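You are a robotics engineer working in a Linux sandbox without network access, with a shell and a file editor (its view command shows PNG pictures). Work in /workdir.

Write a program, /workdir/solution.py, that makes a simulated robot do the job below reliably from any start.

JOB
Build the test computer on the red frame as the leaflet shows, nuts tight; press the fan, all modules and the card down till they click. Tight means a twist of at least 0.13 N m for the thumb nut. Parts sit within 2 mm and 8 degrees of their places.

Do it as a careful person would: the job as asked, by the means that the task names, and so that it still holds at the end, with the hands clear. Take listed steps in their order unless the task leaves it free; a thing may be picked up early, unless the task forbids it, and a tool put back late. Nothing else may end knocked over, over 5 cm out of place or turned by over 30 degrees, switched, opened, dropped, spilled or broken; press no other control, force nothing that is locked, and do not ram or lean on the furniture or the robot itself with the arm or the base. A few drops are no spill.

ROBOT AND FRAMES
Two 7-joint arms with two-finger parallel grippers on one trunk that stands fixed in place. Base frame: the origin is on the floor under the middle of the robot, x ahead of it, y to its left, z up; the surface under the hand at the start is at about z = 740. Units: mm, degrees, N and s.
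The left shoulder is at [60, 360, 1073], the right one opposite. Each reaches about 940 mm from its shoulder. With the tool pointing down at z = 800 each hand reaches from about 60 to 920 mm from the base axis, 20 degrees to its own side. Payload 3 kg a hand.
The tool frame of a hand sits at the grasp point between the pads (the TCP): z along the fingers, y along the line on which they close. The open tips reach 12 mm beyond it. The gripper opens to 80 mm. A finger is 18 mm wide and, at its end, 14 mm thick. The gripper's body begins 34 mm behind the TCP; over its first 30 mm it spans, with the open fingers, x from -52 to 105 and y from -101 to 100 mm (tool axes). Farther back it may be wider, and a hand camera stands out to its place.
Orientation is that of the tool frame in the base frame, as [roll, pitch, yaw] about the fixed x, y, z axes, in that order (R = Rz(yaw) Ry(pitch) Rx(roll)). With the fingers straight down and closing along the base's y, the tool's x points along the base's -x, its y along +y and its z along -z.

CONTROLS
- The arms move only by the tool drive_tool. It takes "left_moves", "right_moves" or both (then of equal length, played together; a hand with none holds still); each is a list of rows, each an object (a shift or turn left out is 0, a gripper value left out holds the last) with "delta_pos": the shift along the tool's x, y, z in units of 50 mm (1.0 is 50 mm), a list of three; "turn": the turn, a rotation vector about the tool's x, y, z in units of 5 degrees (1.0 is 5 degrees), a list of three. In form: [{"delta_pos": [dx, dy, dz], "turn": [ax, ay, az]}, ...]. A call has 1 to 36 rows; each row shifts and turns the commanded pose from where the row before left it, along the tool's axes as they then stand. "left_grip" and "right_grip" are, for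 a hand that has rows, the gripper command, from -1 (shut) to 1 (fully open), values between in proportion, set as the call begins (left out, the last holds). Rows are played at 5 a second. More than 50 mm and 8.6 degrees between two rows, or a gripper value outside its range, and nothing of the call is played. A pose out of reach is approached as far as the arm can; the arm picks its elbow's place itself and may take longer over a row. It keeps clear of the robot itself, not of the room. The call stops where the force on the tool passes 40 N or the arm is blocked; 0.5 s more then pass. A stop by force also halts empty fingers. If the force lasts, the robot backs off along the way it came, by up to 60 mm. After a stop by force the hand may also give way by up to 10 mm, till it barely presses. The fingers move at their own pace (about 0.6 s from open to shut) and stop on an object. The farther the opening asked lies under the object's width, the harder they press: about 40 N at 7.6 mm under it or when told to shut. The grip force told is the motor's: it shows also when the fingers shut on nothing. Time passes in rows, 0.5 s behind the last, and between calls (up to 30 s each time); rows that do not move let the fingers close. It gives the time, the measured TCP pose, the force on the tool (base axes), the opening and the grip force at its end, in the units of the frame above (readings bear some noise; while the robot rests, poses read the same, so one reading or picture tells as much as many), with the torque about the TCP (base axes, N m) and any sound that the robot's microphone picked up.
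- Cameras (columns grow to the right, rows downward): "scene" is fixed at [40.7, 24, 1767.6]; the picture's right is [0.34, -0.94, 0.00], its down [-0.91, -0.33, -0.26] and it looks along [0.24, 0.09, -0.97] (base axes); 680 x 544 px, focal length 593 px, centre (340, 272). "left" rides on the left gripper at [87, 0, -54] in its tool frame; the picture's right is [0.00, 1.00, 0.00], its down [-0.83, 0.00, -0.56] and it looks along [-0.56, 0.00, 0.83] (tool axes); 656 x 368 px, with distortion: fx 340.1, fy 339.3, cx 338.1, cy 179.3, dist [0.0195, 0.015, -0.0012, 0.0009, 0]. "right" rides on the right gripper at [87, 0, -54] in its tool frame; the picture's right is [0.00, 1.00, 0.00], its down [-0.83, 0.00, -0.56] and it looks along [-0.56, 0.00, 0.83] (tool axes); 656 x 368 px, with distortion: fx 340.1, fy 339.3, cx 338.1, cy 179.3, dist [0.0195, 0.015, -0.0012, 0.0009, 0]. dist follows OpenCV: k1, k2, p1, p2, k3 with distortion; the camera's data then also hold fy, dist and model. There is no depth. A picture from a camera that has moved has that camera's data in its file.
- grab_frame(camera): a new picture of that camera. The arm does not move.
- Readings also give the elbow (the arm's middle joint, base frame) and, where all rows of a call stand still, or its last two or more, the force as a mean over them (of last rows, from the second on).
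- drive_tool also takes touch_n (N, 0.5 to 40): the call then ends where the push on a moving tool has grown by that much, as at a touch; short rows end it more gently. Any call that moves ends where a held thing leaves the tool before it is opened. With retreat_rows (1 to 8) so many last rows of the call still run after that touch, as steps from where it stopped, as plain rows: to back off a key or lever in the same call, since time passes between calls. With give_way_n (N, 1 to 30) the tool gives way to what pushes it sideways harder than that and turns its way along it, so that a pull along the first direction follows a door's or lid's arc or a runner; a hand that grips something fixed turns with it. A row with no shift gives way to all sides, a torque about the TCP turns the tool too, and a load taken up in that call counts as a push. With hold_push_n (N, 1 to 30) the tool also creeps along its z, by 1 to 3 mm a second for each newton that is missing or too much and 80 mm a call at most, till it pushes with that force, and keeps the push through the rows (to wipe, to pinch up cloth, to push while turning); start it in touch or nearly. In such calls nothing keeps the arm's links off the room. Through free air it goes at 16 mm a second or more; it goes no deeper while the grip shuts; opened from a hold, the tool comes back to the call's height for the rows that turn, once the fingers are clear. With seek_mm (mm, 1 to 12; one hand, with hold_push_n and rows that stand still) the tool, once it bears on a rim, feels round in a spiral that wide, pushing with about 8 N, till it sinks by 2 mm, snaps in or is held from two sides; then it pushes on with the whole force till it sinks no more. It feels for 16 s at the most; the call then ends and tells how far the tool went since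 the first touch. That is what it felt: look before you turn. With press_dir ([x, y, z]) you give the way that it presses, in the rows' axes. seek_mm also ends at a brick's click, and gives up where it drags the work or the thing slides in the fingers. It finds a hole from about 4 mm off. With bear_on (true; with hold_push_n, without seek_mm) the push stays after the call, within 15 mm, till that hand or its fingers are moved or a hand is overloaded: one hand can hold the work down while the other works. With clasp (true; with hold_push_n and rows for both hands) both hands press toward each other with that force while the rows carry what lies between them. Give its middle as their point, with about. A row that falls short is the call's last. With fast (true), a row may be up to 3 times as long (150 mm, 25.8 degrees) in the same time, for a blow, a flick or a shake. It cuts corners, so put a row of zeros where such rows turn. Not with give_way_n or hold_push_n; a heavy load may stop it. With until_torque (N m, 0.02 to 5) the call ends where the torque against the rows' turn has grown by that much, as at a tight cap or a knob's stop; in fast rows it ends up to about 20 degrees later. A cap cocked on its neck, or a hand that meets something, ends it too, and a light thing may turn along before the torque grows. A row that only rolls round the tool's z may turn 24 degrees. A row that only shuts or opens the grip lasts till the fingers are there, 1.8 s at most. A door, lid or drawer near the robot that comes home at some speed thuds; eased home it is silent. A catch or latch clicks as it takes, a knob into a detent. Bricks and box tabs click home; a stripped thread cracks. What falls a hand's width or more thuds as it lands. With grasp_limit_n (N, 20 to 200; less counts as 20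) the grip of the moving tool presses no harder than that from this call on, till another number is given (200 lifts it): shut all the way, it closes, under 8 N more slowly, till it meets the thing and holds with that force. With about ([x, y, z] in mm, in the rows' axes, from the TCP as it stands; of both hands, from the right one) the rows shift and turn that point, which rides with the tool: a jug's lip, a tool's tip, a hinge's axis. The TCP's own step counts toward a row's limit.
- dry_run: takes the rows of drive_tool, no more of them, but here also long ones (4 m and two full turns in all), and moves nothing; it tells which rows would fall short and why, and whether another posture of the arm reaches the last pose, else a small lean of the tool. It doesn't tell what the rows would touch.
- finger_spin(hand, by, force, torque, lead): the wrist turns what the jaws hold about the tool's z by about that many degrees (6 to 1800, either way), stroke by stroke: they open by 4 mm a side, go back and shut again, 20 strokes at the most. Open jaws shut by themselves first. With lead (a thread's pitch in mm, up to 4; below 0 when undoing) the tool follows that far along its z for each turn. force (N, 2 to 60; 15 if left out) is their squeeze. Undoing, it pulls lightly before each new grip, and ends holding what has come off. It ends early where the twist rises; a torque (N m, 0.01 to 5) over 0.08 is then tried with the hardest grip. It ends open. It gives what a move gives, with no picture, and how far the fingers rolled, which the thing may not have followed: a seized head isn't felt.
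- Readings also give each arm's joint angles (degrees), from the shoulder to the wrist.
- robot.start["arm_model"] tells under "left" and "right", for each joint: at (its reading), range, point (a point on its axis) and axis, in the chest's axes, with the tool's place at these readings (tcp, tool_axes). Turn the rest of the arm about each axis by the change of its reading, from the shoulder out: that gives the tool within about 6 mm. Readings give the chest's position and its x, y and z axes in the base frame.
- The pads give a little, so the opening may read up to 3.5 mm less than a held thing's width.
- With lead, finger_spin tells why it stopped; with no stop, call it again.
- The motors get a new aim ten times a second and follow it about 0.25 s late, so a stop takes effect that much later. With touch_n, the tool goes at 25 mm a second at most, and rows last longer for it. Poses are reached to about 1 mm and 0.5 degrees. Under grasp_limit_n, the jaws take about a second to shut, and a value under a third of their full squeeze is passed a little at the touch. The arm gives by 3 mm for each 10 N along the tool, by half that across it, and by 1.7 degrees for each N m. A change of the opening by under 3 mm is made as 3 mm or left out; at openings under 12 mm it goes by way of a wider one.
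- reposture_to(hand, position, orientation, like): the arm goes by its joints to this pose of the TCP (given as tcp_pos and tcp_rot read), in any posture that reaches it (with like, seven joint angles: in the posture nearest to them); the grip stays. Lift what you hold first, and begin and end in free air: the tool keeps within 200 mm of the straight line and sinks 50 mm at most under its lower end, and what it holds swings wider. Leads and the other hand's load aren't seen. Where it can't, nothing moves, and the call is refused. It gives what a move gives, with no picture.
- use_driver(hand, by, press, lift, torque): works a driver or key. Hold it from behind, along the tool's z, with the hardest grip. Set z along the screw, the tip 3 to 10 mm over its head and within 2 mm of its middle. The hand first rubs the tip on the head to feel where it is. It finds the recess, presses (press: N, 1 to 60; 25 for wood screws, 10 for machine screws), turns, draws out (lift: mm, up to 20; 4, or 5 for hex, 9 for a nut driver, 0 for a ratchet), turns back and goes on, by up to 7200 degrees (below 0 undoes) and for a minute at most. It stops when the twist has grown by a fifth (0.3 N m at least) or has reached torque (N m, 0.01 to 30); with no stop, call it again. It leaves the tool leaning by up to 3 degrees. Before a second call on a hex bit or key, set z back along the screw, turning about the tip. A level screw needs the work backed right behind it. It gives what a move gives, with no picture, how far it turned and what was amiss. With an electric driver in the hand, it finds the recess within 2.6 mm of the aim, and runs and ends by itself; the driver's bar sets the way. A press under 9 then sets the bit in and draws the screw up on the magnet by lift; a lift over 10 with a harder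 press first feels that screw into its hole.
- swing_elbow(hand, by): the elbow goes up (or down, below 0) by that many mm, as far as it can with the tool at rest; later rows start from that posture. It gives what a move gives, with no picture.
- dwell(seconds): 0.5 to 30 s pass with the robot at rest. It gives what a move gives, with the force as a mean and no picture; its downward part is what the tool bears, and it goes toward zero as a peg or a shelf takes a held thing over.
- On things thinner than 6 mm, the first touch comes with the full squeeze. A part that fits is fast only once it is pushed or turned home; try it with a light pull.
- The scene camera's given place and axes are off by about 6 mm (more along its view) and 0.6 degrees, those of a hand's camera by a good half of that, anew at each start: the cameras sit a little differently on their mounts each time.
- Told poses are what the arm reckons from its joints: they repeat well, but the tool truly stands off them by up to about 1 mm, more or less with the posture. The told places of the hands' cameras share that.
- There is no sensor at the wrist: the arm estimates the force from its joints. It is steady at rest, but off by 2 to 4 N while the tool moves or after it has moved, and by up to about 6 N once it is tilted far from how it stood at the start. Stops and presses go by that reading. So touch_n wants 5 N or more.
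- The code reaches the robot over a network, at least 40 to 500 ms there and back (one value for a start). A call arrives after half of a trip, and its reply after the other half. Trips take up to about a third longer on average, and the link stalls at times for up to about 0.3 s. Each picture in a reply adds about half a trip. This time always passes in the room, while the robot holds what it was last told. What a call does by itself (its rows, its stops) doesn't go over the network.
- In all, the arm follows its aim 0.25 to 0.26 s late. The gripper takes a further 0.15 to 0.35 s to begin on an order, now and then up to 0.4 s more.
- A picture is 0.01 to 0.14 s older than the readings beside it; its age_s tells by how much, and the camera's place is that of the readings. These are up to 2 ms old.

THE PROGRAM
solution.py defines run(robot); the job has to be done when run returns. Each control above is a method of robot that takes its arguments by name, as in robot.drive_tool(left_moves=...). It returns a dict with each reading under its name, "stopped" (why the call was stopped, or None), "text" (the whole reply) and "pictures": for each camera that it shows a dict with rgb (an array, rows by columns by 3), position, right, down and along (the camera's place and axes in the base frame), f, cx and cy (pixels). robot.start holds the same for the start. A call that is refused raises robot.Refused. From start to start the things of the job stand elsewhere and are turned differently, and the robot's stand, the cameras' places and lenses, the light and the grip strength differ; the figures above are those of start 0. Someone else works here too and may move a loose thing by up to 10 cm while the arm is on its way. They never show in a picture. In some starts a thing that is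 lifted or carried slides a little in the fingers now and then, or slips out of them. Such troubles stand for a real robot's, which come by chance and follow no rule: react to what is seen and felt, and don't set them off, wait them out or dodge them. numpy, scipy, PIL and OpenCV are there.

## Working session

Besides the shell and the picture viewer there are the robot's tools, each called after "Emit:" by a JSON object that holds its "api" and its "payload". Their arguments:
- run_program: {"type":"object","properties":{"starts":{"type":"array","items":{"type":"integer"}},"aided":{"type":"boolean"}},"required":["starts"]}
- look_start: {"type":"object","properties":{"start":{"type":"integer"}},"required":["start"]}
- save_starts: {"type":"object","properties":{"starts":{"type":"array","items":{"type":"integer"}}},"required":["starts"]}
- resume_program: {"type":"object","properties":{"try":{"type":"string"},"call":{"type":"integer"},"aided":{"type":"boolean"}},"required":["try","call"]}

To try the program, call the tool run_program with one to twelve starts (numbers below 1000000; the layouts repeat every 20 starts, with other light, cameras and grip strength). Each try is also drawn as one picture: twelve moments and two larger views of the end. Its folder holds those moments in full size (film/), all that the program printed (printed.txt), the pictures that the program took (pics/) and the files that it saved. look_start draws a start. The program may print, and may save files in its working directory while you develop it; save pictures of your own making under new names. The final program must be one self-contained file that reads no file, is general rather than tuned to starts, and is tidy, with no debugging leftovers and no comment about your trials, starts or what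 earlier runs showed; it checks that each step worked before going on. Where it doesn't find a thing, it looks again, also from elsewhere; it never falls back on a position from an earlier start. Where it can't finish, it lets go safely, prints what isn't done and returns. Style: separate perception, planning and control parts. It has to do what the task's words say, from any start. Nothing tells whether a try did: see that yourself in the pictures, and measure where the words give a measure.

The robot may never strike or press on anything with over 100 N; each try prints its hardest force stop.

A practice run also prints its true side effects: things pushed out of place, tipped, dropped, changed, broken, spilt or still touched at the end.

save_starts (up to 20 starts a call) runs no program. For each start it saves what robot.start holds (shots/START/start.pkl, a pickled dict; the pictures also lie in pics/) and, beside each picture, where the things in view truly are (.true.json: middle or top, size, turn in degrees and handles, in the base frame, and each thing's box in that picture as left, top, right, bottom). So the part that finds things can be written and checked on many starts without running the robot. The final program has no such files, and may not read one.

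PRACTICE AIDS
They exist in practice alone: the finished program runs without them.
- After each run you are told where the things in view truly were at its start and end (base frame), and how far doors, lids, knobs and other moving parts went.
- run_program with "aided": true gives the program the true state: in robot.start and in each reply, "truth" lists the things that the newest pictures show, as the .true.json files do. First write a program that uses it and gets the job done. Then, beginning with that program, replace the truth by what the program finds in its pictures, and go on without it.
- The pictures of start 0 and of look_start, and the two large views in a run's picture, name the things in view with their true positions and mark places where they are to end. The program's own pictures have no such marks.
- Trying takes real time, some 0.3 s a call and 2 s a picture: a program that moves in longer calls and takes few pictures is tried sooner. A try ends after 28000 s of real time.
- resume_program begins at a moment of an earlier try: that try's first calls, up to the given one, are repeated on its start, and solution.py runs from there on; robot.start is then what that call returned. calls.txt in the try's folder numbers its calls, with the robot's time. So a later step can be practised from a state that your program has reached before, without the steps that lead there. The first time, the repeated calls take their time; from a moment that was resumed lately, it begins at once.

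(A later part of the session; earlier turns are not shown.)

```bash
cd /workdir && cat src/30_vision.py src/38_tracking.py
```

```text
# ----------------------------------------------------------------------------
# Perception, first part: pictures, and fitting shapes to their edges
# ----------------------------------------------------------------------------

EDGE_NOISE = 0.5  # pixels
MODEL_ERROR = 0.2  # mm


class Lens:
    """What is learnt about one hand camera: its offset from the told place, and its colour balance."""

    def __init__(self):
        self.offset = np.eye(4)
        self.balance = np.ones(3)


class Shot:
    """A picture with its camera, and the bodies that rode on the hand when it was taken."""

    def __init__(self, picture, lens, riders=()):
        self.lens, self.riders = lens, list(riders)
        self.raw = cv2.GaussianBlur(np.asarray(picture["rgb"])[..., :3].astype(np.float32) / 255, (0, 0), 0.6)
        self.size = np.array(self.raw.shape[1::-1])
        self.told = frame_from(picture["down"], picture["along"], picture["position"])
        self.focal = np.array([picture["f"], picture.get("fy", picture["f"])], float)
        self.centre = np.array([picture["cx"], picture["cy"]], float)
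        self.distortion = np.array(picture.get("dist", np.zeros(5)), float)

    def seen_from_tool(self):
        """The same shot with the tool's axes in place of the base's."""
        shot = copy.copy(self)
        shot.told, shot.tool = inverse(self.tool) @ self.told, np.eye(4)
        shot.riders = [Body(rider.shape, inverse(self.tool) @ rider.pose) for rider in self.riders]
        return shot

    @property
    def pose(self):
        return self.told @ self.lens.offset

    @property
    def eye(self):
        return self.pose[:3, 3]

    def project(self, points):
        """Pixels of points in the base frame; what lies behind the camera falls far outside."""
        local = apply(inverse(self.pose), points)
        flat = np.clip(local[..., :2] / np.maximum(local[..., 2:], 1e-3), -3, 3)
        x, y, square = flat[..., 0], flat[..., 1], (flat ** 2).sum(-1)
        k1, k2, p1, p2, k3 = self.distortion
        gain = 1 + square * (k1 + square * (k2 + square * k3))
        bent = np.stack([x * gain + 2 * p1 * x * y + p2 * (square + 2 * x * x),
                         y * gain + 2 * p2 * x * y + p1 * (square + 2 * y * y)], -1)
        return np.where(local[..., 2:] > 20, bent * self.focal + self.centre, -1e4)

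    def rays(self, pixels):
        """Directions in the base frame, scaled to a depth of 1."""
        flat = cv2.undistortPoints(((np.asarray(pixels, float) - self.centre) / self.focal).reshape(-1, 1, 2),
                                   np.eye(3), self.distortion).reshape(-1, 2)
        return np.c_[flat, np.ones(len(flat))] @ self.pose[:3, :3].T

    def inside(self, pixels, border=2):
        return ((pixels >= border) & (pixels <= self.size - 1 - border)).all(-1)

    def shows(self, points):
        """Which points lie in the picture and are not hidden by the hand."""
        inside = self.inside(self.project(points), 4)
        inside[inside] = first_hit(self.riders, self.eye, points[inside] - self.eye)[0] > 1
        return inside

    def worth(self, points):
        """How well the shot shows points: best from near by and from straight above."""
        rays = points - self.eye
        return self.shows(points) * unit(rays)[:, 2] ** 4 / np.linalg.norm(rays, axis=1)

    def colours(self, pixels):
        """Balanced colours at an (n, m, 2) array of pixels."""
        pixels = pixels.astype(np.float32)
        return self.lens.balance.astype(np.float32) * cv2.remap(
            self.raw, pixels[..., 0], pixels[..., 1], cv2.INTER_LINEAR, borderMode=cv2.BORDER_REPLICATE)


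def tint(colours):
    """log(R/G), log(B/G) and brightness."""
    logs = np.log(colours + 0.03)
    return np.stack([logs[..., 0] - logs[..., 1], logs[..., 2] - logs[..., 1], colours.max(-1)], -1)


def likeness(tints, material):
    """From 0 to 1: how well tints suit a material (a name, or indices with -1 for anything)."""
    if isinstance(material, str):
        material = MATERIAL_NAMES.index(material)
    ranges = np.array([*MATERIALS.values(), [(-9, 9)] * 3])[material]
    outside = np.maximum(np.maximum(ranges[..., 0] - tints, tints - ranges[..., 1]), 0) / (0.1, 0.14, 0.07)
    return 1 / (1 + (outside ** 2).sum(-1))


def first_hit(bodies, eye, rays):
    """What rays meet first among the bodies: depth, and a row of body, solid, face and material (-1: nothing)."""
    depth, what = np.full(len(rays), np.inf), np.full((len(rays), 4), -1)
    direction = unit(rays)
    for number, body in enumerate(bodies):
        to_body = body.middle - eye
        rows = np.flatnonzero(to_body @ to_body - (direction @ to_body) ** 2 < body.shape.radius ** 2)
        if len(rows):
            distance, solid, face = body.cast(eye, rays[rows])
            nearer = distance < depth[rows]
            depth[rows[nearer]] = distance[nearer]
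            what[rows[nearer]] = np.c_[np.full(len(rows), number), solid, face, body.shape.material[solid]][nearer]
    return depth, what


class Trace:
    """The edges of a body that one shot should show, and where the picture has them."""

    def __init__(self, shot, body, others):
        self.shot, self.body = shot, body
        eye, scene = shot.eye, [body] + [other for other in others if other is not body]
        local, tangent, source = body.shape.edges(apply(inverse(body.pose), eye))
        rays = apply(body.pose, local) - eye
        across = np.cross(rays, tangent @ body.pose[:3, :3].T)
        length = np.linalg.norm(rays, axis=1)
        keep = shot.inside(shot.project(eye + rays), 5) & (np.linalg.norm(across, axis=1) > 0.25 * length)
        local, rays, length, source = local[keep], rays[keep], length[keep], source[keep]
        across = unit(across[keep]) * length[:, None] / shot.focal[0]
        depth, what = map(np.array, zip(*[first_hit(scene, eye, rays + s * across) for s in (-0.15, 0.15)]))
        behind = (depth - 1) * length
        own = (what[..., 0] == 0) & ((np.abs(behind) < 1) | (what[..., 1] == source[:, 0]) & (what[..., 2] == 3))
        own &= behind > -3
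        flush = own.all(0) & (what[0, :, 2:] == what[1, :, 2:]).all(1)
        keep = own.any(0) & ~(~own & (behind < -1)).any(0) & ~flush
        self.local, self.source, rays, across = local[keep], source[keep], rays[keep], across[keep]
        near = what[:, keep, 3]
        self.materials = np.array([first_hit(scene, eye, rays + s * across)[1][:, 3] for s in (-2.2, 2.2)])
        # A crease within one material shows faintly; an edge with another close beside it is read less exactly.
        self.worth = np.where(near[0] == near[1], 0.35, 1.0) * np.where((near == self.materials).all(0), 1.0, 0.4)
        self.variance = EDGE_NOISE ** 2 + self.source[:, 4] * (MODEL_ERROR * shot.focal[0] / length[keep]) ** 2
        self.normal = unit(shot.project(eye + rays + across) - shot.project(eye + rays))
        self.target, self.weight = np.zeros(len(rays)), np.zeros(len(rays))

    def sweep(self, reach):
        """Finds the one shift in the picture that suits all edges best, and tells how well (0 to 1)."""
        if not len(self.local):
            return 0.0
        pixels = self.shot.project(apply(self.body.pose, self.local))
        steps = np.arange(-(reach // 1.5), reach // 1.5 + 1) * 1.5
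        shifts = np.stack(np.meshgrid(steps, steps), -1).reshape(-1, 2)
        shifts = shifts[np.linalg.norm(shifts, axis=1) <= reach]
        few = slice(None, None, len(pixels) // 120 + 1)
        places = pixels[few, None] + shifts
        sides = [self.shot.colours(places + s * self.normal[few, None]) for s in (-2.0, 2.0)]
        tints = [tint(side) for side in sides]
        strength = np.linalg.norm(sides[0] - sides[1], axis=2) / ((tints[0] + tints[1])[..., 2] / 2 + 0.15)
        first, second = self.materials[:, few, None]
        score = likeness(tints[0], first) * likeness(tints[1], second) * strength ** 2 / (strength ** 2 + 0.15 ** 2)
        total = self.worth[few] @ (score * self.shot.inside(places)) / (self.worth[few].sum() + 3)
        best = (total * (1 - 0.15 * (shifts ** 2).sum(1) / reach ** 2)).argmax()
        self.target, self.weight = ((pixels + shifts[best]) * self.normal).sum(1), self.worth * total[best]
        return float(total[best])

    def search(self, reach):
        """Finds the best edge within reach pixels of each point; over a long reach they all go together."""
        if reach > 8 or not len(self.local):
            self.sweep(reach)
            return
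        pixels = self.shot.project(apply(self.body.pose, self.local))
        steps = np.arange(-2 * reach - 5, 2 * reach + 6) / 2
        line = pixels[:, None] + steps[:, None] * self.normal[:, None]
        along = (self.normal[:, ::-1] * (-1, 1))[:, None]
        colours = sum(self.shot.colours(line + s * along) for s in (-1.2, 0, 1.2)) / 3
        tints = tint(colours)
        slope = np.linalg.norm(colours[:, 2:] - colours[:, :-2], axis=2)[:, 3:-3]
        before, peak, after = slope[:, :-2], slope[:, 1:-1], slope[:, 2:]
        first, second = self.materials[:, :, None]
        suits = likeness(tints[:, :-10], first) * likeness(tints[:, 10:], second)
        swapped = likeness(tints[:, :-10], second) * likeness(tints[:, 10:], first)
        suits = suits * np.where(first == second, 1, 1 - 0.5 * swapped / np.maximum(suits, swapped))
        strength = peak / (tints[:, 5:-5, 2] + 0.1)
        score = suits * strength ** 2 / (strength ** 2 + 0.06 ** 2) * ((peak >= before) & (peak > after))
        score = score * self.shot.inside(line[:, 5:-5], 3) * np.where(first == second, 1, 2)
        best = (score * np.exp(-(steps[5:-5] / reach) ** 2)).argmax(1)
        rows = np.arange(len(best))
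        a, b, c = before[rows, best], peak[rows, best], after[rows, best]
        fine = np.clip((a - c) / np.minimum(a - 2 * b + c, -1e-6) / 4, -0.25, 0.25)
        self.target = (pixels * self.normal).sum(1) + steps[5:-5][best] + fine
        self.weight = self.worth * np.minimum(score[rows, best], 1)

    def errors(self):
        """Pixels from each edge point to its edge, and how these shrink as the point moves."""
        points, pose = apply(self.body.pose, self.local), self.shot.pose
        seen = apply(inverse(pose), points)
        slope = np.c_[self.normal, -(self.normal * seen[:, :2]).sum(1) / seen[:, 2]]
        slope = (slope * self.shot.focal[0] / seen[:, 2:]) @ pose[:3, :3].T
        return self.target - (self.shot.project(points) * self.normal).sum(1), slope, points


def levers(slope, points, origin):
    """How pixels change with a shift (mm) and a turn (degrees) about the origin."""
    return np.c_[slope, np.radians(np.cross(points - origin, slope))]


def robust_weights(trace, errors, scale):
    return trace.weight / (1 + (errors / scale) ** 2) ** 2 / trace.variance


def agreement(traces):
    """The share of the expected edges that the pictures show within a pixel."""
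    found = sum((trace.weight * np.exp(-trace.errors()[0] ** 2)).sum() for trace in traces)
    return found / (sum(trace.worth.sum() for trace in traces) + 5)


def fit(body, shots, freedom, others=(), reaches=(8, 4, 2, 2), axes=None):
    """Moves a body till its edges lie on those in the shots, and returns their agreement.

    freedom tells how far it may be off (three shifts, three turns), in the base's axes or in those of axes.
    """
    basis = np.kron(np.eye(2), np.eye(3) if axes is None else axes[:3, :3].T)
    prior = basis.T @ np.diag(1 / np.maximum(freedom, 1e-3) ** 2) @ basis
    start, traces = body.pose, []
    for reach in reaches:
        traces = [Trace(shot, body, [*others, *shot.riders]) for shot in shots]
        for trace in traces:
            trace.search(reach)
        for scale in (reach, reach / 2, max(reach / 3, 0.8)):
            matrix, vector = prior.copy(), prior @ difference(start, body.pose)
            for trace in traces:
                errors, slope, points = trace.errors()
                rows = levers(slope, points, body.pose[:3, 3])
                weighted = rows.T * robust_weights(trace, errors, scale)
                matrix += weighted @ rows
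                vector += weighted @ errors
            body.pose = nudged(body.pose, np.linalg.solve(matrix, vector))
    return agreement(traces)


def calibrate(lens, shots, level):
    """Finds a hand camera's offset from the open fingers and from a level body that several shots show."""
    prior = np.diag(1 / np.array([3, 3, 5, 0.4, 0.4, 0.4, 10, 10, 0.5, 0.01, 0.01, 10]) ** 2)
    start = placed(level.pose, (*level.pose[:2, 3], FRAME_TOP))
    for reach in (30, 6, 3, 2, 2):
        traces = [Trace(shot, level, shot.riders) for shot in shots]
        traces += [Trace(shot, Body(face, shot.tool), []) for shot in shots for face in FINGER_FACES]
        for trace in traces:
            trace.search(reach)
        for scale in (reach, reach / 2, max(reach / 3, 0.8)):
            matrix, vector = prior.copy(), prior @ np.r_[difference(np.eye(4), lens.offset), difference(start, level.pose)]
            for trace in traces:
                errors, slope, points = trace.errors()
                rows = np.c_[-levers(slope, points, trace.shot.eye) @ np.kron(np.eye(2), trace.shot.told[:3, :3]),
                             levers(slope, points, level.pose[:3, 3]) * (trace.body is level)]
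                weighted = rows.T * robust_weights(trace, errors, scale) * (1 if trace.body is level else 4)
                matrix += weighted @ rows
                vector += weighted @ errors
            step = np.linalg.solve(matrix, vector)
            lens.offset, level.pose = nudged(lens.offset, step[:6]), nudged(level.pose, step[6:])
    return agreement(traces[:len(shots)]), agreement(traces[len(shots):])
# ----------------------------------------------------------------------------
# Perception, third part: following things from near by
# ----------------------------------------------------------------------------

def seen_in(shot, body, others):
    trace = Trace(shot, body, [*others, *shot.riders])
    trace.search(2)
    return agreement([trace])


def spun_like(part, pose):
    """A round part's pose, turned about its axis to be as near to another pose as can be."""
    axis = part.pose[:3, 2] * (-1 if part.kind is SPACERS and part.pose[:3, 2] @ pose[:3, 2] < 0 else 1)
    return frame_from(pose[:3, 1], axis, part.pose[:3, 3]) if abs(axis @ pose[:3, 1]) < 0.5 else part.pose


def refit_holders(shot, scene):
    """Corrects the pose of the holders, which show better than the thin parts in them, and so that of these."""
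    standing = [(part, scene.stand_of(part)) for part in scene.loose if part.kind.thin]
    fit(scene.holders, [shot], np.array([3, 3, 0.4, 0.05, 0.05, 0.3]), scene.bodies, (14, 6, 3, 2))
    for part, stand in standing:
        if stand is not None:
            part.pose = scene.holders.pose @ stand


def relocate(part, shot, scene, anew=True):
    """Corrects a loose part's pose from a near shot and its earlier ones, and tells whether the shot shows it."""
    others, start, shots = [body for body in scene.bodies if body is not part], part.pose, [shot, *part.shots[:2]]
    if scene.stand_of(part) is not None and part.kind.thin:
        refit_holders(shot, scene)
        play = 0.3 if part.kind is CELLS else 1.5
        fit(part, [shot], np.array([play, play, 0.2, 1.5, 1.5, 1.5]), others, (5, 3, 2))
    elif scene.stand_of(part) is not None:
        fit(part, shots, np.array([3, 3, 0.4, 0.3, 0.3, 3]), others, (12, 5, 3, 2))
    elif not anew:
        fit(part, shots, np.array([2, 2, 2, 4, 4, 4]), others, (5, 3, 2))
    else:
        score, guess = best_guess([part], shots, others, 10)
        if part.kind.round or score < SURE:
            rival = best_guess(guesses_at(part.kind, part.middle, shot.eye, scene), shots, others, 10, 4)
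            guess = rival[1] if rival[0] > score + 0.03 else guess
        part.pose = guess.pose
    if level(part, scene):
        fit(part, shots, np.array([2, 2, 0.2, 0.1, 0.1, 6]), others, (4, 2, 2))
        level(part, scene)
    if part.kind.round:
        part.pose = spun_like(part, start)
    part.shots = shots
    return seen_in(shot, part, others) > (SEEN if anew and part.score < SURE else SEEN / 2)


def pinched(pose, pinch):
    """The pose, in the tool's axes, into which the closing fingers push a part."""
    point, across = apply(pose, pinch.pose[:3, 3]), pose[:3, :3] @ pinch.pose[:3, 1]
    return shift(point[0], 0, point[2]) @ aligning(across, Y * np.sign(across[1])) @ shift(*-point) @ pose


def refit_held(held, shot):
    """Corrects a held part's pose in the tool's axes, and tells whether the shot shows it."""
    shots, start = [shot.seen_from_tool()], held.pose
    if fit(held, shots, np.array([1.2, 0.3, 0.6, 0.5, 2.5, 0.5]), reaches=(6, 3, 2)) < 0.45:
        pivot = np.array([0, 0, 6.0])
        guesses = [Part(held.kind, shift(*pivot) @ turn("y", angle) @ shift(*-pivot) @ start) for angle in range(-40, 41, 8)]
        scores = [Trace(shots[0], guess, shots[0].riders).sweep(36) for guess in guesses]
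        for i in np.argsort(scores)[-3:]:
            score = fit(guesses[i], shots, np.array([6, 0.3, 4, 0.5, 8, 0.5]), reaches=(36, 8, 4, 2))
            if score > seen_in(shots[0], held, []) + 0.08:
                held.pose = guesses[i].pose
    return seen_in(shots[0], held, []) > SEEN - 0.05


def refit_base(base, shots, scene):
    """Corrects the pose of the frame or of a part on it, and tells whether the last shot shows it."""
    start = base.pose
    if seen_in(shots[-1], base, scene.bodies) < 0.55:
        others, best = [scene.holders, *scene.loose], (0, None)
        for reaches in ((12, 5, 3, 2), (40, 16, 8, 4, 2)):
            moved = Body(base.shape, start)
            score = fit(moved, shots[-1:], np.array([12, 12, 0.2, 0.1, 0.1, 4]), others, reaches)
            best = max(best, (score, moved.pose), key=lambda entry: entry[0])
        if best[0] > seen_in(shots[-1], base, others) + 0.1:
            base.pose, shots = best[1], shots[-1:]
            scene.move_computer(base.pose @ inverse(start), base)
    start = base.pose
    fit(base, shots, np.array([1.5, 1.5, 0.4, 0.1, 0.1, 0.7]), scene.bodies, (6, 3, 2))
    scene.move_computer(base.pose @ inverse(start), base)
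    return seen_in(shots[-1], base, scene.bodies) > SEEN


def sits(part, shot, scene):
    """Whether a shot shows a part in its seat on the computer."""
    landmark = scene.landmark
    scene.built.append(part)
    found = refit_base(landmark, [shot], scene)
    scene.built.remove(part)
    seen = Part(part.kind, part.pose)
    score = fit(seen, [shot], np.array([0.8, 0.8, 2.5, 2, 2, 2]), scene.bodies, (6, 4, 2))
    off = seen.middle - part.middle
    return found and score > SEEN - 0.05 and np.linalg.norm(off[:2]) < 1.8 and -3.5 < off[2] < 2 and seen.tilt < 5


def take_stock(shots, scene, held):
    """Brings the loose parts up to date: those that the shots no longer show go, and missing ones are sought."""
    for part in list(scene.loose):
        near = [shot for shot in best_shots(shots, part.middle, part.kind.spot) if shot.shows(part.cloud).mean() > 0.9]
        others = [body for body in scene.bodies if body is not part]
        if near and (part.score < SURE or evidence(part, near, others) < SEEN):
            scene.loose.remove(part)
    view = TopView(shots, scene)
    for kind, count in KIT.items():
        missing = count - sum(part.kind is kind for part in (*scene.loose, *scene.built, *held))
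        if missing > 0:
            scene.loose += find_parts(kind, missing, shots, view, scene)
```

```bash
cd /workdir && cat src/60_arm.py src/65_survey.py src/70_handling.py
```

```text
# ----------------------------------------------------------------------------
# Control, first part: one arm with its gripper and camera, and its travels
# ----------------------------------------------------------------------------

PARKING = {"left": placed(DOWN, (330, 620, 1030)), "right": placed(DOWN, (330, -620, 1030))}


class Trouble(Exception):
    """Something did not go as planned."""


class Astray(Trouble):
    """The frame is not where it was."""


class Lost(Trouble):
    """A part is not where it was thought to be; it should be sought round these points."""

    def __init__(self, message, *points):
        super().__init__(message)
        self.points = points


class Arm:
    def __init__(self, robot, side, readings):
        self.robot, self.side, self.readings = robot, side, readings
        chest = frame_from(*readings["chest axes"][1:], readings["chest position"])
        self.kinematics = Kinematics(readings["arm_model"][side], chest)
        self.inward = 1 if side == "right" else -1  # the sense of a yaw toward the other arm
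        self.lens = Lens()
        self.mount = inverse(self.pose) @ Shot(readings["pictures"][side], self.lens).told
        self.held = self.pinch = None  # the part in the fingers, posed in the tool's axes, and how it is held
        self.home = None  # where the held part can be put back
        self.parked = self.clicked = False

    def reading(self, name):
        return np.array(self.readings[f"{self.side}_{name}"], float)

    @property
    def pose(self):
        pose = shift(*self.reading("tcp_pos"))
        pose[:3, :3] = Rotation.from_euler("xyz", self.reading("tcp_rot"), degrees=True).as_matrix()
        return pose

    @property
    def angles(self):
        return self.reading("joint angles")

    @property
    def gap(self):
        return float(self.reading("finger_gap"))

    @property
    def grip(self):
        return Grip(self.pinch, inverse(self.held.pose), 0)

    def call(self, control, **arguments):
        try:
            reply = getattr(self.robot, control)(**arguments)
        except self.robot.Refused as refusal:
            raise Trouble(f"{control} was refused: {refusal}") from refusal
        self.readings.update(reply)
        self.clicked |= any(line.startswith("heard") and ("snap" in line or "click" in line)
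                            for line in reply["text"].splitlines())
        return reply

    def drive(self, rows, gap=None, **options):
        """Plays rows, and tells whether nothing stopped them."""
        if gap is not None:
            options[f"{self.side}_grip"] = float(np.clip(gap / 40 - 1, -1, 1))
        return not any(self.call("drive_tool", **{f"{self.side}_moves": rows[i:i + 36]}, **options)["stopped"]
                       for i in range(0, len(rows), 36))

    def rows_to(self, goal, stride=40.0):
        """Rows along a straight line from where the tool stands."""
        step = difference(goal, self.pose)
        count = int(max(np.linalg.norm(step[:3]) / stride, np.linalg.norm(step[3:]) / 7)) + 1
        poses = poses_between(self.pose, goal, count)
        moves = [inverse(a) @ b for a, b in zip(poses, poses[1:])]
        return [{"delta_pos": (move[:3, 3] / 50).tolist(), "turn": (rotation_vector(move) / 5).tolist()}
                for move in moves]

    def glide(self, goal, stride=40.0, **options):
        """Goes straight toward a pose, and tells whether nothing stopped the tool."""
        return self.drive(self.rows_to(goal, stride) + [{}], **options)

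    def move(self, goal, stride=40.0, **options):
        """Goes straight to a pose through what should be free air."""
        if np.linalg.norm(difference(goal, self.pose)) > 2 or options.get("gap") is not None:
            if not self.glide(goal, stride, **options) or np.linalg.norm(difference(goal, self.pose)) > 8:
                raise Trouble(f"the {self.side} hand was stopped on its way")

    def settle(self, goal, within=0.35):
        """Corrects the pose in small steps, as the joints stick a little."""
        lever = np.radians(self.held.shape.radius if self.held else 10)
        for _ in range(8):
            error = difference(goal, self.pose)
            across = np.hypot(np.linalg.norm(error[:2]), lever * error[5])
            if across < within and abs(error[2]) < 1.0 and np.linalg.norm(error[3:]) < 0.6:
                return
            large = np.linalg.norm(error[:3]) > 1.5 or np.linalg.norm(error[3:]) > 1.0
            self.glide(nudged(self.pose, error * (1.0 if large else 0.6)))
            within += 0.04

    def swing(self, goal):
        """Goes by the joints to a pose in free air, ending in its best posture; tells whether there was a way."""
        try:
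            reply = self.call("reposture_to", hand=self.side, position=goal[:3, 3].tolist(),
                              orientation=Rotation.from_matrix(goal[:3, :3]).as_euler("xyz", degrees=True).tolist(),
                              like=self.kinematics.posture(goal)[0].tolist())
        except Trouble:
            return False
        if reply["stopped"]:
            raise Trouble(f"the {self.side} arm was stopped in its swing")
        return True

    def set_gap(self, gap):
        self.drive([{}], gap=gap)

    def let_go(self, gap):
        self.set_gap(gap)
        self.held = self.pinch = None

    def look(self):
        picture = self.call("grab_frame", camera=self.side)["pictures"][self.side]
        shot = Shot(picture, self.lens)
        shot.tool = shot.told @ inverse(self.mount)
        shot.riders = [Body(fingers(round(self.gap)), shot.tool)]
        return shot


class Pilot:
    """Takes one hand at a time from place to place, with the other out of its way."""

    def __init__(self, navigator):
        self.navigator = navigator

    def go(self, arm, goal, gap=None):
        for other in self.navigator.arms:
            if other is not arm:
                self.park(other)
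        self.travel(arm, goal, gap)

    def park(self, arm):
        if not arm.parked:
            self.travel(arm, PARKING[arm.side])
            arm.parked = True

    def travel(self, arm, goal, gap=None):
        arm.parked = False
        if not self.navigator.straight(arm, goal):
            arm.move(self.navigator.perch(arm, arm.pose))
            perch = self.navigator.perch(arm, goal)
            for route in self.navigator.routes(arm, perch):
                if all(arm.swing(station) for station in route):
                    break
            else:
                raise Trouble(f"the {arm.side} arm found no way")
        arm.move(goal, gap=gap)
# ----------------------------------------------------------------------------
# Control, second part: looking round
# ----------------------------------------------------------------------------

class Surveyor:
    def __init__(self, pilot):
        self.pilot, self.navigator = pilot, pilot.navigator
        self.scene, self.arms = self.navigator.scene, self.navigator.arms

    def views(self, arm, *views):
        """Shots of targets, each given with a distance and perhaps a pitch and a yaw, as far as the arm can take them."""
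        shots = []
        for view in views:
            tool = self.navigator.viewpoint(arm, *view)
            if tool is not None:
                self.pilot.go(arm, tool, None if arm.held or arm.gap > WIDEST - 1 else WIDEST)
                shots.append(arm.look())
                if arm.held:
                    shots[-1].riders.append(Body(arm.held.shape, shots[-1].tool @ arm.held.pose))
        return shots

    def nearest_arm(self, point):
        return min(self.arms, key=lambda arm: np.linalg.norm(point - arm.kinematics.shoulder)
                   + 120 * arm.parked + 200 * bool(arm.held))

    def seek_frame(self, targets):
        """The frame and a shot of it from high up."""
        for target in targets:
            for shot in self.views(self.nearest_arm(target), (target, 460)):
                frame = find_frame(shot)
                if frame is not None:
                    return frame, shot
        raise Trouble("the red frame was not found")

    def mat_views(self, side, yaw=0):
        """Views that cover the left (-1) or the right (1) half of the mat and the table round it."""
        return [(apply(self.scene.mat.pose, (28 + side * x, y, -10)), 330, 34, yaw)
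                for x, y in ((0, -30 - 80 * side), (270, -115), (270, 45))]

    def survey(self):
        """Finds the frame, calibrates both hand cameras on it, and finds the parts."""
        frame, high = self.seek_frame(np.array([(x, y, 740.0) for x in (520, 400, 640) for y in (30, -150, 250)]))
        self.scene.lay_out(frame)
        shots = []
        for arm in sorted(self.arms, key=lambda arm: arm.parked):
            own = [high] if high.lens is arm.lens else []
            own += self.views(arm, (apply(frame.pose, (28, 0, 0)), 240, 10, 80 * arm.inward), *self.mat_views(arm.inward))
            balance_colours(arm.lens, own, self.scene.mat)
            if min(calibrate(arm.lens, own, frame)) < SEEN:
                raise Trouble(f"the {arm.side} camera could not be calibrated")
            shots += own
        self.scene.lay_out(frame)
        self.take_stock(shots)

    def take_stock(self, shots):
        if shots:
            take_stock(shots, self.scene, [arm.held for arm in self.arms if arm.held])

    def look_round(self, point):
        """Takes stock of what lies round a point, as seen from two sides."""
        point = np.r_[point[:2], FRAME_TOP]
        arm = self.nearest_arm(point)
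        self.take_stock(self.views(arm, (point, 280), (point, 260, 20, 80 * arm.inward)))

    def search(self, kind, yaw):
        """Looks over the whole table till a part of this kind is found."""
        for arm in sorted(self.arms, key=lambda arm: arm.parked):
            self.take_stock(self.views(arm, *self.mat_views(arm.inward, arm.inward * yaw)))
            known = [part for part in (*self.scene.loose, *self.scene.built) if part.kind is kind and part.score > SURE]
            if len(known) == KIT[kind]:
                return

    def find_computer(self):
        """Finds the frame again when it is not where it was."""
        before = self.scene.frame.pose
        frame, _ = self.seek_frame([apply(before, (28 + x, 0, 0)) for x in (0, -80, 80)])
        self.scene.move_computer(frame.pose @ inverse(before), None)
# ----------------------------------------------------------------------------
# Control, third part: taking a part, setting it down and handing it over
# ----------------------------------------------------------------------------

class Handler:
    def __init__(self, pilot, planner):
        self.pilot, self.planner, self.scene = pilot, planner, planner.scene

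    def take(self, part, plan):
        """Picks a part up, unless a near look shows that the plan no longer suits it; tells whether it did."""
        arm, grip, expected = plan.arm, plan.grip, part.pose
        cost = self.planner.taking(arm, part, grip)[0]
        try:
            self.pilot.go(arm, backed(part.pose @ grip.pose, HOVER), plan.opening)
            self.confirm(part, arm.look(), True)
            if (np.linalg.norm(difference(part.pose, expected)) > 10
                    or self.planner.taking(arm, part, grip)[0] > cost + 2):
                return False
            arm.move(backed(part.pose @ grip.pose, 14), touch_n=10)
            self.confirm(part, arm.look(), False)
            self.close_on(arm, part, grip)
        except Trouble:
            self.planner.failed.append((arm, expected @ grip.pose))
            raise
        self.scene.loose.remove(part)
        arm.move(raised(arm.pose, 22), stride=5, touch_n=25)
        return True

    def confirm(self, part, shot, anew):
        before = Part(part.kind, part.pose)
        if not relocate(part, shot, self.scene, anew):
            self.scene.loose.remove(part)
            self.scene.missed.append(before)
            raise Lost(f"the {part.kind.name} is not where it was seen", before.middle)
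        part.score = max(part.score, SURE + 0.01)

    @staticmethod
    def close_on(arm, part, grip):
        """Comes the last bit, feeling for anything in the way, and shuts the fingers on a part."""
        goal, opening = part.pose @ grip.pose, arm.gap
        if np.linalg.norm(difference(backed(goal, 14), arm.pose)) > 1.5:
            arm.move(backed(goal, 12), touch_n=10)
        if arm.glide(goal, stride=5, touch_n=8):
            arm.settle(goal, 0.5)
        elif np.linalg.norm(difference(goal, arm.pose)[:3]) < 2.5:
            arm.glide(backed(arm.pose, 0.7))
        else:
            arm.move(backed(arm.pose, 25))
            raise Lost(f"something is in the way to the {part.kind.name}", part.middle)
        part.shots = []
        arm.set_gap(0)
        if not -3.6 < arm.gap - grip.pinch.width < 1.5:
            arm.set_gap(opening)
            arm.move(backed(arm.pose, 25))
            raise Lost(f"the fingers missed the {part.kind.name}", part.middle)
        arm.held, arm.pinch = Part(part.kind, pinched(inverse(arm.pose) @ part.pose, grip.pinch)), grip.pinch
        arm.home = part.pose

    @staticmethod
    def watch(arm):
        """A shot that shows the held part, whose pose in the hand is corrected by it."""
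        shot, kind = arm.look(), arm.held.kind
        felt = -3.6 < arm.gap - arm.pinch.width < 1.5
        if not (refit_held(arm.held, shot) or arm.gap > 2) or not felt and arm.gap < 1:
            arm.held = arm.pinch = None
            raise Lost(f"the {kind.name} is no longer in the hand", arm.pose[:3, 3], arm.home[:3, 3])
        shot.riders.append(Body(kind.shape, shot.tool @ arm.held.pose))
        return shot

    def set_down(self, arm, rest):
        """Lets the held part go where it touches the mat in this pose."""
        self.pilot.go(arm, raised(rest @ arm.grip.pose, 25))
        self.watch(arm)
        arm.glide(raised(rest @ arm.grip.pose, -2), stride=4, touch_n=6)
        part = Part(arm.held.kind, arm.pose @ arm.held.pose)
        arm.let_go(arm.grip.openings[1])
        part.pose = settled(part, self.scene)
        self.scene.loose.append(part)
        arm.move(raised(arm.pose, 25), stride=10)

    def hand_over(self, giver, meeting, second):
        """The other hand takes the held part in the air."""
        taker, grip = second.arm, second.grip
        self.pilot.go(giver, meeting @ giver.grip.pose)
        self.watch(giver)
        part, shots = Part(giver.held.kind, giver.pose @ giver.held.pose), []
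        self.pilot.travel(taker, backed(part.pose @ grip.pose, 2 * HOVER), second.opening)
        for back, leeway in ((HOVER, 4), (14, 1.5)):
            taker.move(backed(part.pose @ grip.pose, back), touch_n=12)
            shots.append(taker.look())
            if fit(part, shots, np.full(6, leeway), hand_bodies(giver.pose, giver.gap), (12, 5, 3, 2)) < SEEN - 0.1:
                taker.move(backed(taker.pose, 2 * HOVER - back))
                raise Trouble(f"the {part.kind.name} is not seen in the other hand")
        self.close_on(taker, part, grip)
        taker.home = self.scene.free_stand(part.kind)
        giver.let_go(giver.grip.openings[1])
        giver.move(backed(giver.pose, 20), stride=8)
        giver.move(backed(giver.pose, 2 * HOVER - 20))
        self.pilot.park(giver)
```

```bash
cd /workdir && cat src/55_planning.py src/56_grasping.py
```

```text
# ----------------------------------------------------------------------------
# Planning, second part: room for the hand, and ways through the air
# ----------------------------------------------------------------------------

CARRYING_HEIGHT = FRAME_TOP + 110  # of the lowest point of the hand and its load
HOVER = 50.0


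def room(points, obstacles, enough=16.0):
    """The least distance from the points to the obstacles, or enough if there is more."""
    middle = points.mean(0)
    reach = np.sqrt(((points - middle) ** 2).sum(1).max())
    for body in obstacles:
        low, high = body.shape.bounds + [[-enough], [enough]]
        inward = inverse(body.pose)
        if np.linalg.norm(np.clip(apply(inward, middle), low, high) - apply(inward, middle)) < reach:
            local = apply(inward, points)
            for axis in (2, 1, 0):
                local = local[(local[:, axis] > low[axis]) & (local[:, axis] < high[axis])]
            if len(local):
                enough = min(enough, body.shape.distance(local).min())
    return enough


def hand_room(tool, gap, obstacles):
    """The room that a hand has, with twice as much asked for the palm as for the fingers."""
    return min(room(apply(tool, finger_cloud(round(gap))), obstacles), room(apply(tool, PALM_CLOUD), obstacles) / 2)


def hand_bodies(tool, gap):
    return [Body(PALM, tool), Body(fingers(round(gap)), tool)]


def lean_of(tool):
    return angle_between(tool[:3, 2], -UP)


class Navigator:
    """Knows where the arms can go."""

    def __init__(self, scene, arms):
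        self.scene, self.arms, self.strains = scene, arms, {}
        self.columns = [Body(COLUMN, shift(*arm.kinematics.shoulder)) for arm in arms]

    def cramped(self, arm, tool):
        """Whether the hand would come too near an arm's column, or the wrist too near the other shoulder."""
        wrist = backed(tool, 200)[:3, 3]
        return (any(np.linalg.norm(wrist - other.kinematics.shoulder) < 250 for other in self.arms if other is not arm)
                or room(apply(tool, PALM_CLOUD), self.columns, 1) < 0)

    def strain(self, arm, tool):
        """From 0 for an easy pose of the arm to infinity for one out of reach."""
        key = arm.side, np.round(tool, 2).tobytes()
        if key not in self.strains:
            ease = arm.kinematics.posture(tool)[1]
            far = max(np.linalg.norm((tool[:3, 3] - arm.kinematics.shoulder)[:2]) - 620, 0) / 120
            self.strains[key] = np.inf if ease < 5 or self.cramped(arm, tool) else max(16 - ease, 0) * 0.25 + far
        return self.strains[key]

    def viewpoint(self, arm, target, distance, pitch=34, yaw=0):
        """A tool pose from which the hand's camera looks at a target, as near to that pitch and yaw as can be."""
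        changes = itertools.product(range(-40, 41, 10), range(-180, 180, 15))
        for lean, twist in sorted(changes, key=lambda change: 2 * abs(change[0]) + abs(change[1])):
            tool = turn("z", yaw + twist) @ turn("y", pitch + lean) @ DOWN
            camera = tool @ arm.mount
            tool = placed(tool, target - camera[:3, 2] * distance - camera[:3, 3])
            if self.strain(arm, tool) < 3 and room(self.load(arm, tool), self.scene.obstacles()) > 15:
                return tool
        return None

    @staticmethod
    def load(arm, tool):
        """Points of the hand and of what it holds."""
        clouds = [finger_cloud(round(arm.gap)), PALM_CLOUD] + ([arm.held.cloud] if arm.held else [])
        return apply(tool, np.concatenate(clouds))

    def free(self, arm, tools, least):
        obstacles = self.scene.obstacles()
        obstacles += [body for other in self.arms if other is not arm for body in hand_bodies(other.pose, other.gap)]
        return all(room(self.load(arm, tool), obstacles) > least for tool in tools)

    def clear(self, arm, start, goal):
        """Whether the straight way between two poses is free."""
        return self.free(arm, poses_between(start, goal, int(np.linalg.norm(difference(goal, start)) / 20) + 1)[1:], 6)

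    def straight(self, arm, goal):
        """Whether a pose is near enough to be gone to in a straight line."""
        angles = arm.kinematics.posture(goal)[0]
        return angles is not None and np.abs(angles - arm.angles).max() < 30 and self.clear(arm, arm.pose, goal)

    def perch(self, arm, tool):
        """A pose at the carrying height, from which the way down to this one is straight and free."""
        height = max(CARRYING_HEIGHT - self.load(arm, tool)[:, 2].min(), 0)
        ways = [unit((tool[:3, 3] - other.kinematics.shoulder) * (1, 1, 0)) for other in self.arms]
        for out, way in itertools.product((0, 25, -25, 50, -50, 80, -80), ways):
            perch = shift(*out * way + height * UP) @ tool
            if self.strain(arm, perch) < np.inf and (out == 0 or self.clear(arm, tool, perch)):
                return perch
        return raised(tool, height)

    def routes(self, arm, goal):
        """Lists of poses by which the arm's joints can swing it to a goal, the shortest first."""
        shoulder = arm.kinematics.shoulder
        stations = [shift(*shoulder) @ turn("z", bearing(point - shoulder)) @ shift(430, 0, -50) @ DOWN
                    for point in (goal[:3, 3], arm.pose[:3, 3])]
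        for route in ([goal], [stations[0], goal], [stations[1], goal], [*stations[::-1], goal]):
            angles = [arm.angles] + [arm.kinematics.posture(tool)[0] for tool in route]
            if all(entry is not None for entry in angles) and self.free(arm, [
                    arm.kinematics.tool_at(between) for first, second in zip(angles, angles[1:])
                    for between in np.linspace(first, second, 16)[1:-1]], 15):
                yield route
# ----------------------------------------------------------------------------
# Planning, third part: how a part gets from where it lies to its seat
# ----------------------------------------------------------------------------

ON_ITS_SIDE = 12  # the cost of leaving a part so that it still has to be righted


class Grip:
    """A pinch with the tool's pose in the part's axes."""

    def __init__(self, pinch, pose, cost):
        self.pinch, self.pose, self.cost = pinch, pose, cost
        self.openings = [min(max(pinch.width + spare, 13), WIDEST) for spare in (13, 6)]
        self.release = min(max(pinch.width + 2.5, 12.5), WIDEST)


def grips(part):
    """The grips from above on a part as it lies, the best first."""
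    found, twists = [], [turn("y", tilt) @ turn("z", flip) for tilt in np.arange(-180, 180, 7.5) for flip in (0, 180)]
    for pinch, twist in itertools.product(part.kind.pinches, twists):
        tool = backed(part.pose @ pinch.pose @ twist, pinch.depth)
        if tool[2, 2] < -0.67 and abs(tool[2, 1]) < 0.45:
            lean, upward = lean_of(tool), unit(UP - tool[:3, 1] * tool[2, 1])
            leeway = np.linalg.norm(part.pose[2, :3] * pinch.leeway)
            for lift in np.arange(0, 1.6 + max(lean / 9, leeway), 1.5):
                pose = inverse(part.pose) @ shift(*lift * upward) @ tool
                found.append(Grip(pinch, pose, pinch.cost + 0.4 * lift + (lean / 25) ** 2 + 4 * tool[2, 1] ** 2))
    return sorted(found, key=lambda grip: grip.cost)


def righting(kind, grip):
    """The cost and the tool's pitch for setting a part down as upright as can be, or else on its side.

    A round part may be let go while it still leans, as it then tips upright by itself.
    """
    best, hand = (np.inf, None), np.r_[finger_cloud(round(grip.openings[1])), PALM_CLOUD + (0, 0, 3)]
    for pitch in np.arange(-45, 48, 3.75):
        tool = turn("y", pitch) @ DOWN
        part = Part(kind, tool @ inverse(grip.pose))
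        tilt = part.tilt
        cost = min((tilt / 8) ** 2, ON_ITS_SIDE + ((tilt - 90) / 8) ** 2 if kind.round else np.inf)
        if cost < best[0] and min(tilt, abs(tilt - 90)) < (21 if kind.round else 8):
            if apply(tool, hand)[:, 2].min() > part.cloud[:, 2].min() + 0.5:
                best = cost, pitch
    return best


def ways_down(part):
    """The grips with which a part can be set down, each with the cost and the tool's pitch for that."""
    options = [(*righting(part.kind, grip), grip) for grip in grips(part)
               if abs((part.pose @ grip.pose)[2, 1]) < 0.15 or 20 > part.tilt or part.tilt > 160]
    return sorted((option for option in options if option[0] < np.inf), key=lambda option: option[0] + option[2].cost)


class Plan:
    """Who takes a part with which grip and opening, and where it is to go.

    It goes to its seat, or else to a pose on the mat (rest), or else to a pose in the air (meeting), where the
    other hand goes on by a second plan.
    """

    def __init__(self, cost, arm=None, grip=None, opening=None, rest=None, meeting=None, second=None):
        self.cost, self.arm, self.grip, self.opening = cost, arm, grip, opening
        self.rest, self.meeting, self.second = rest, meeting, second


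class Planner:
    def __init__(self, navigator):
        self.scene, self.arms, self.strain = navigator.scene, navigator.arms, navigator.strain
        self.failed = []  # arms and tool poses with which a part could not be taken

    @staticmethod
    def crowding(tool, gap, obstacles, least=0.3):
        """From 0 for a hand with room to infinity for one that would touch something."""
        free = hand_room(tool, gap, obstacles)
        return np.inf if free < least else 0.8 * max(2 - free, 0) + 0.1 * max(6 - free, 0)

    def taking(self, arm, part, grip, obstacles=None):
        """The cost of taking a part, and the opening to come with."""
        tool, obstacles = part.pose @ grip.pose, obstacles or self.scene.obstacles(part)
        cost = grip.cost + self.strain(arm, tool) + 0.7 * arm.parked
        for other, pose in self.failed:
            step = difference(tool, pose)
            cost += (np.linalg.norm(step[:3]) < 20) * (1.5 * (other is arm) + 2 * (np.linalg.norm(step[3:]) < 20))
        if cost < np.inf:
            cost += 0.5 * self.strain(arm, backed(tool, HOVER))
        if (cost < np.inf and hand_room(tool, grip.openings[1], [part]) > 0.3
                and hand_room(tool, grip.pinch.width, obstacles) > 0.3):
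            crowding, opening = min((self.crowding(tool, opening, obstacles) + extra, opening)
                                    for opening, extra in zip(grip.openings, (0, 0.8)))
            if crowding < np.inf and all(hand_room(backed(tool, back), opening, obstacles) > 1 for back in (25, HOVER)):
                return cost + crowding, opening
        return np.inf, None

    def seating(self, arm, grip, step, start=None, part=None):
        """The cost of putting a part in its seat, and the turn in which it goes there."""
        seat, options = self.scene.seat(step), []
        for alike in step.kind.alike:
            tool = seat @ alike @ grip.pose
            lean = angle_between(tool[:3, 2], -seat[:3, 2])
            if lean <= grip.pinch.lean:
                twist = 0 if start is None else np.linalg.norm(difference(tool, start)[3:]) / 200
                options.append(((lean / 12) ** 2 + twist, alike, tool))
        best = np.inf, None
        for cost, alike, tool in sorted(options, key=lambda option: option[0]):
            if cost < best[0]:
                cost += self.strain(arm, tool)
            if cost < best[0] - 0.2:
                cost += self.crowding(tool, grip.pinch.width - 1, self.scene.obstacles(part), -0.5)
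            if cost < best[0] - 0.2 and self.strain(arm, raised(tool, HOVER)) < np.inf:
                best = cost, alike
        turning = self.strain(arm, seat @ shift(z=15) @ turn("z", 90) @ DOWN) if step.fastening == "screw" else 0
        return best[0] + turning, best[1]

    def plan(self, part, step):
        """The best way to get a part into its seat, or a step nearer to it."""
        best = self.direct(part, step)
        if best.cost > 12:
            other = self.hand_over(part, step) if part.kind.thin else self.set_down(part, step)
            best = min(best, other, key=lambda plan: plan.cost)
        return best

    def direct(self, part, step):
        best = Plan(np.inf)
        usable = [grip for grip in grips(part)
                  if min(lean_of(alike @ grip.pose) for alike in part.kind.alike) <= grip.pinch.lean]
        for tried, grip in enumerate(usable):
            if grip.cost + 0.02 * tried >= best.cost - 0.3:
                break
            for arm in self.arms:
                cost, opening = self.taking(arm, part, grip)
                if cost < best.cost - 0.2:
                    cost += self.seating(arm, grip, step, part.pose @ grip.pose, part)[0]
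                    best = min(best, Plan(cost, arm, grip, opening), key=lambda plan: plan.cost)
        return best

    def free_places(self, part):
        """Places on the mat with room for a part, the best first."""
        points = apply(self.scene.mat.pose, [(x, y, -10) for x in range(-300, 361, 15) for y in range(-170, 101, 15)])
        obstacles = self.scene.obstacles(part, self.scene.mat)
        free = np.min([body.distance(points + (0, 0, z)) for body in obstacles for z in (8, 30)], 0) - part.shape.radius
        edge = np.min([points[:, :2] - points[:, :2].min(0), points[:, :2].max(0) - points[:, :2]], (0, 2))
        reach = np.array([np.linalg.norm((points - arm.kinematics.shoulder)[:, :2], axis=1) for arm in self.arms])
        usable = (free > 14) & (edge + 8 > part.shape.radius) & ((reach > 340) & (reach < 680)).any(0)
        order = np.argsort(np.linalg.norm(points - part.middle, axis=1) / 15 - np.minimum(free, 50))
        places = []
        for point in points[order][usable[order]]:
            if len(places) < 8 and all(np.linalg.norm(point - other) > 50 for other in places):
                places.append(point)
        return places

    def resting(self, arm, part, grip, pitch, places, sequel=lambda rest: 0):
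        """The cost of setting a part down, with that of what is to follow, and its pose as it is let go."""
        best, obstacles = (np.inf, None), self.scene.obstacles(part)
        for rank, point in enumerate(places):
            for yaw in yaws(30):
                rest = Part(part.kind, yaw @ turn("y", pitch) @ DOWN @ inverse(grip.pose))
                rest.pose = shift(*point - (*rest.middle[:2], rest.cloud[:, 2].min())) @ rest.pose
                tool = rest.pose @ grip.pose
                cost = 0.3 * rank + self.strain(arm, tool)
                if cost < best[0] - 0.3:
                    cost += self.crowding(tool, grip.openings[1], obstacles) + self.strain(arm, raised(tool, HOVER))
                if cost < best[0] - 0.3:
                    best = min(best, (cost + sequel(rest), rest.pose), key=lambda entry: entry[0])
            if best[0] < 0.3 * rank + 3:
                break
        return best

    def sequel(self, part, step):
        """A function that tells how hard it is to go on with a part once it has been set down in some pose."""
        upright, lying = Part(part.kind, np.eye(4)), Part(part.kind, turn("y", 90))
        tops = grips(upright)[:12]
        seatings = {arm: min(self.seating(arm, grip, step, part=part)[0] for grip in tops[:2]) for arm in self.arms}
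        lifts = [grip for cost, _, grip in ways_down(lying) if cost < ON_ITS_SIDE] if part.kind.round else []

        def cost_after(rest):
            later = Part(part.kind, rest.pose)
            later.pose = settled(later, self.scene)
            for grip, arm in itertools.product(tops if later.tilt < 45 else lifts, self.arms):
                cost = self.taking(arm, later, grip, self.scene.obstacles(part))[0] - grip.cost
                cost += seatings[arm] if later.tilt < 45 else 0
                if cost < 8:
                    return cost / 2
            return np.inf

        return cost_after

    def set_down(self, part, step):
        """A way to put a part on the mat, where it is more upright or easier to reach."""
        best, places, sequel = Plan(np.inf), self.free_places(part), self.sequel(part, step)
        for cost, pitch, grip in ways_down(part):
            if 6 + cost + grip.cost >= best.cost - 4:
                break
            for arm in self.arms:
                taking, opening = self.taking(arm, part, grip)
                if 6 + cost + taking < best.cost - 2:
                    more, rest = self.resting(arm, part, grip, pitch, places, sequel)
                    best = min(best, Plan(6 + cost + taking + more, arm, grip, opening, rest), key=lambda plan: plan.cost)
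        return best

    def hand_over(self, part, step):
        """A way for one hand to lift a thin part and for the other to take it by its top."""
        best, seated = Plan(np.inf), Part(part.kind, self.scene.seat(step))
        lasts = [grip for grip in grips(seated) if lean_of(grip.pose) <= grip.pinch.lean and grip.cost < grip.pinch.cost + 0.4]
        for giver, taker in itertools.permutations(self.arms):
            seconds = [Plan(last.cost + cost, taker, last, last.openings[0])
                       for last in lasts for cost in self.seating(taker, last, step, part=part)[:1] if cost < np.inf]
            for grip in grips(part):
                if 8 + grip.cost >= best.cost - 1:
                    break
                cost, opening = self.taking(giver, part, grip)
                for second in sorted(seconds, key=lambda plan: plan.cost):
                    if 8 + cost + second.cost < best.cost - 0.5 and self.apart(grip, second.grip):
                        more, meeting = self.meeting(giver, grip, taker, second.grip)
                        if 8 + cost + second.cost + more < best.cost:
                            best = Plan(8 + cost + second.cost + more, giver, grip, opening, meeting=meeting, second=second)
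        return best

    @staticmethod
    def apart(first, second):
        """Whether two hands on one part keep clear of each other, also as the second comes and the first goes."""
        return all(hand_room(backed(second.pose, coming), second.openings[0],
                             hand_bodies(backed(first.pose, going), first.openings[1])) > 4
                   for coming, going in ((0, 0), (20, 0), (HOVER, 0), (0, 20), (0, HOVER)))

    def meeting(self, giver, first, taker, second):
        """The cost of the best pose in the air for a part that both hands hold, each leaning in from its own side."""
        a, b = first.pose[:3, 2], second.pose[:3, 2]
        across = unit(taker.kinematics.shoulder - giver.kinematics.shoulder)
        middle = (giver.kinematics.shoulder + taker.kinematics.shoulder) / 2
        upright = frame_from(across, -UP, (0, 0, 0)) @ inverse(frame_from(a - b, a + b, first.pose[:3, 3]))
        best = np.inf, None
        for ahead, yaw, roll, pitch in itertools.product((400, 330), (0, -25, 25), (0, -18, 18), (0, -25, 25)):
            pose = shift(middle[0] + ahead, middle[1], CARRYING_HEIGHT + 50) @ turn([roll, pitch, yaw]) @ upright
            cost = (abs(yaw) + abs(roll) + abs(pitch)) / 60
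            for (arm, grip), back in itertools.product(((giver, first), (taker, second)), (0, 2 * HOVER)):
                if cost < best[0]:
                    cost += 0.5 * self.strain(arm, backed(pose @ grip.pose, back))
            if cost < best[0] and min(hand_room(pose @ grip.pose, 20, self.scene.obstacles()) for grip in (first, second)) > 7:
                best = cost, pose
        return best
```

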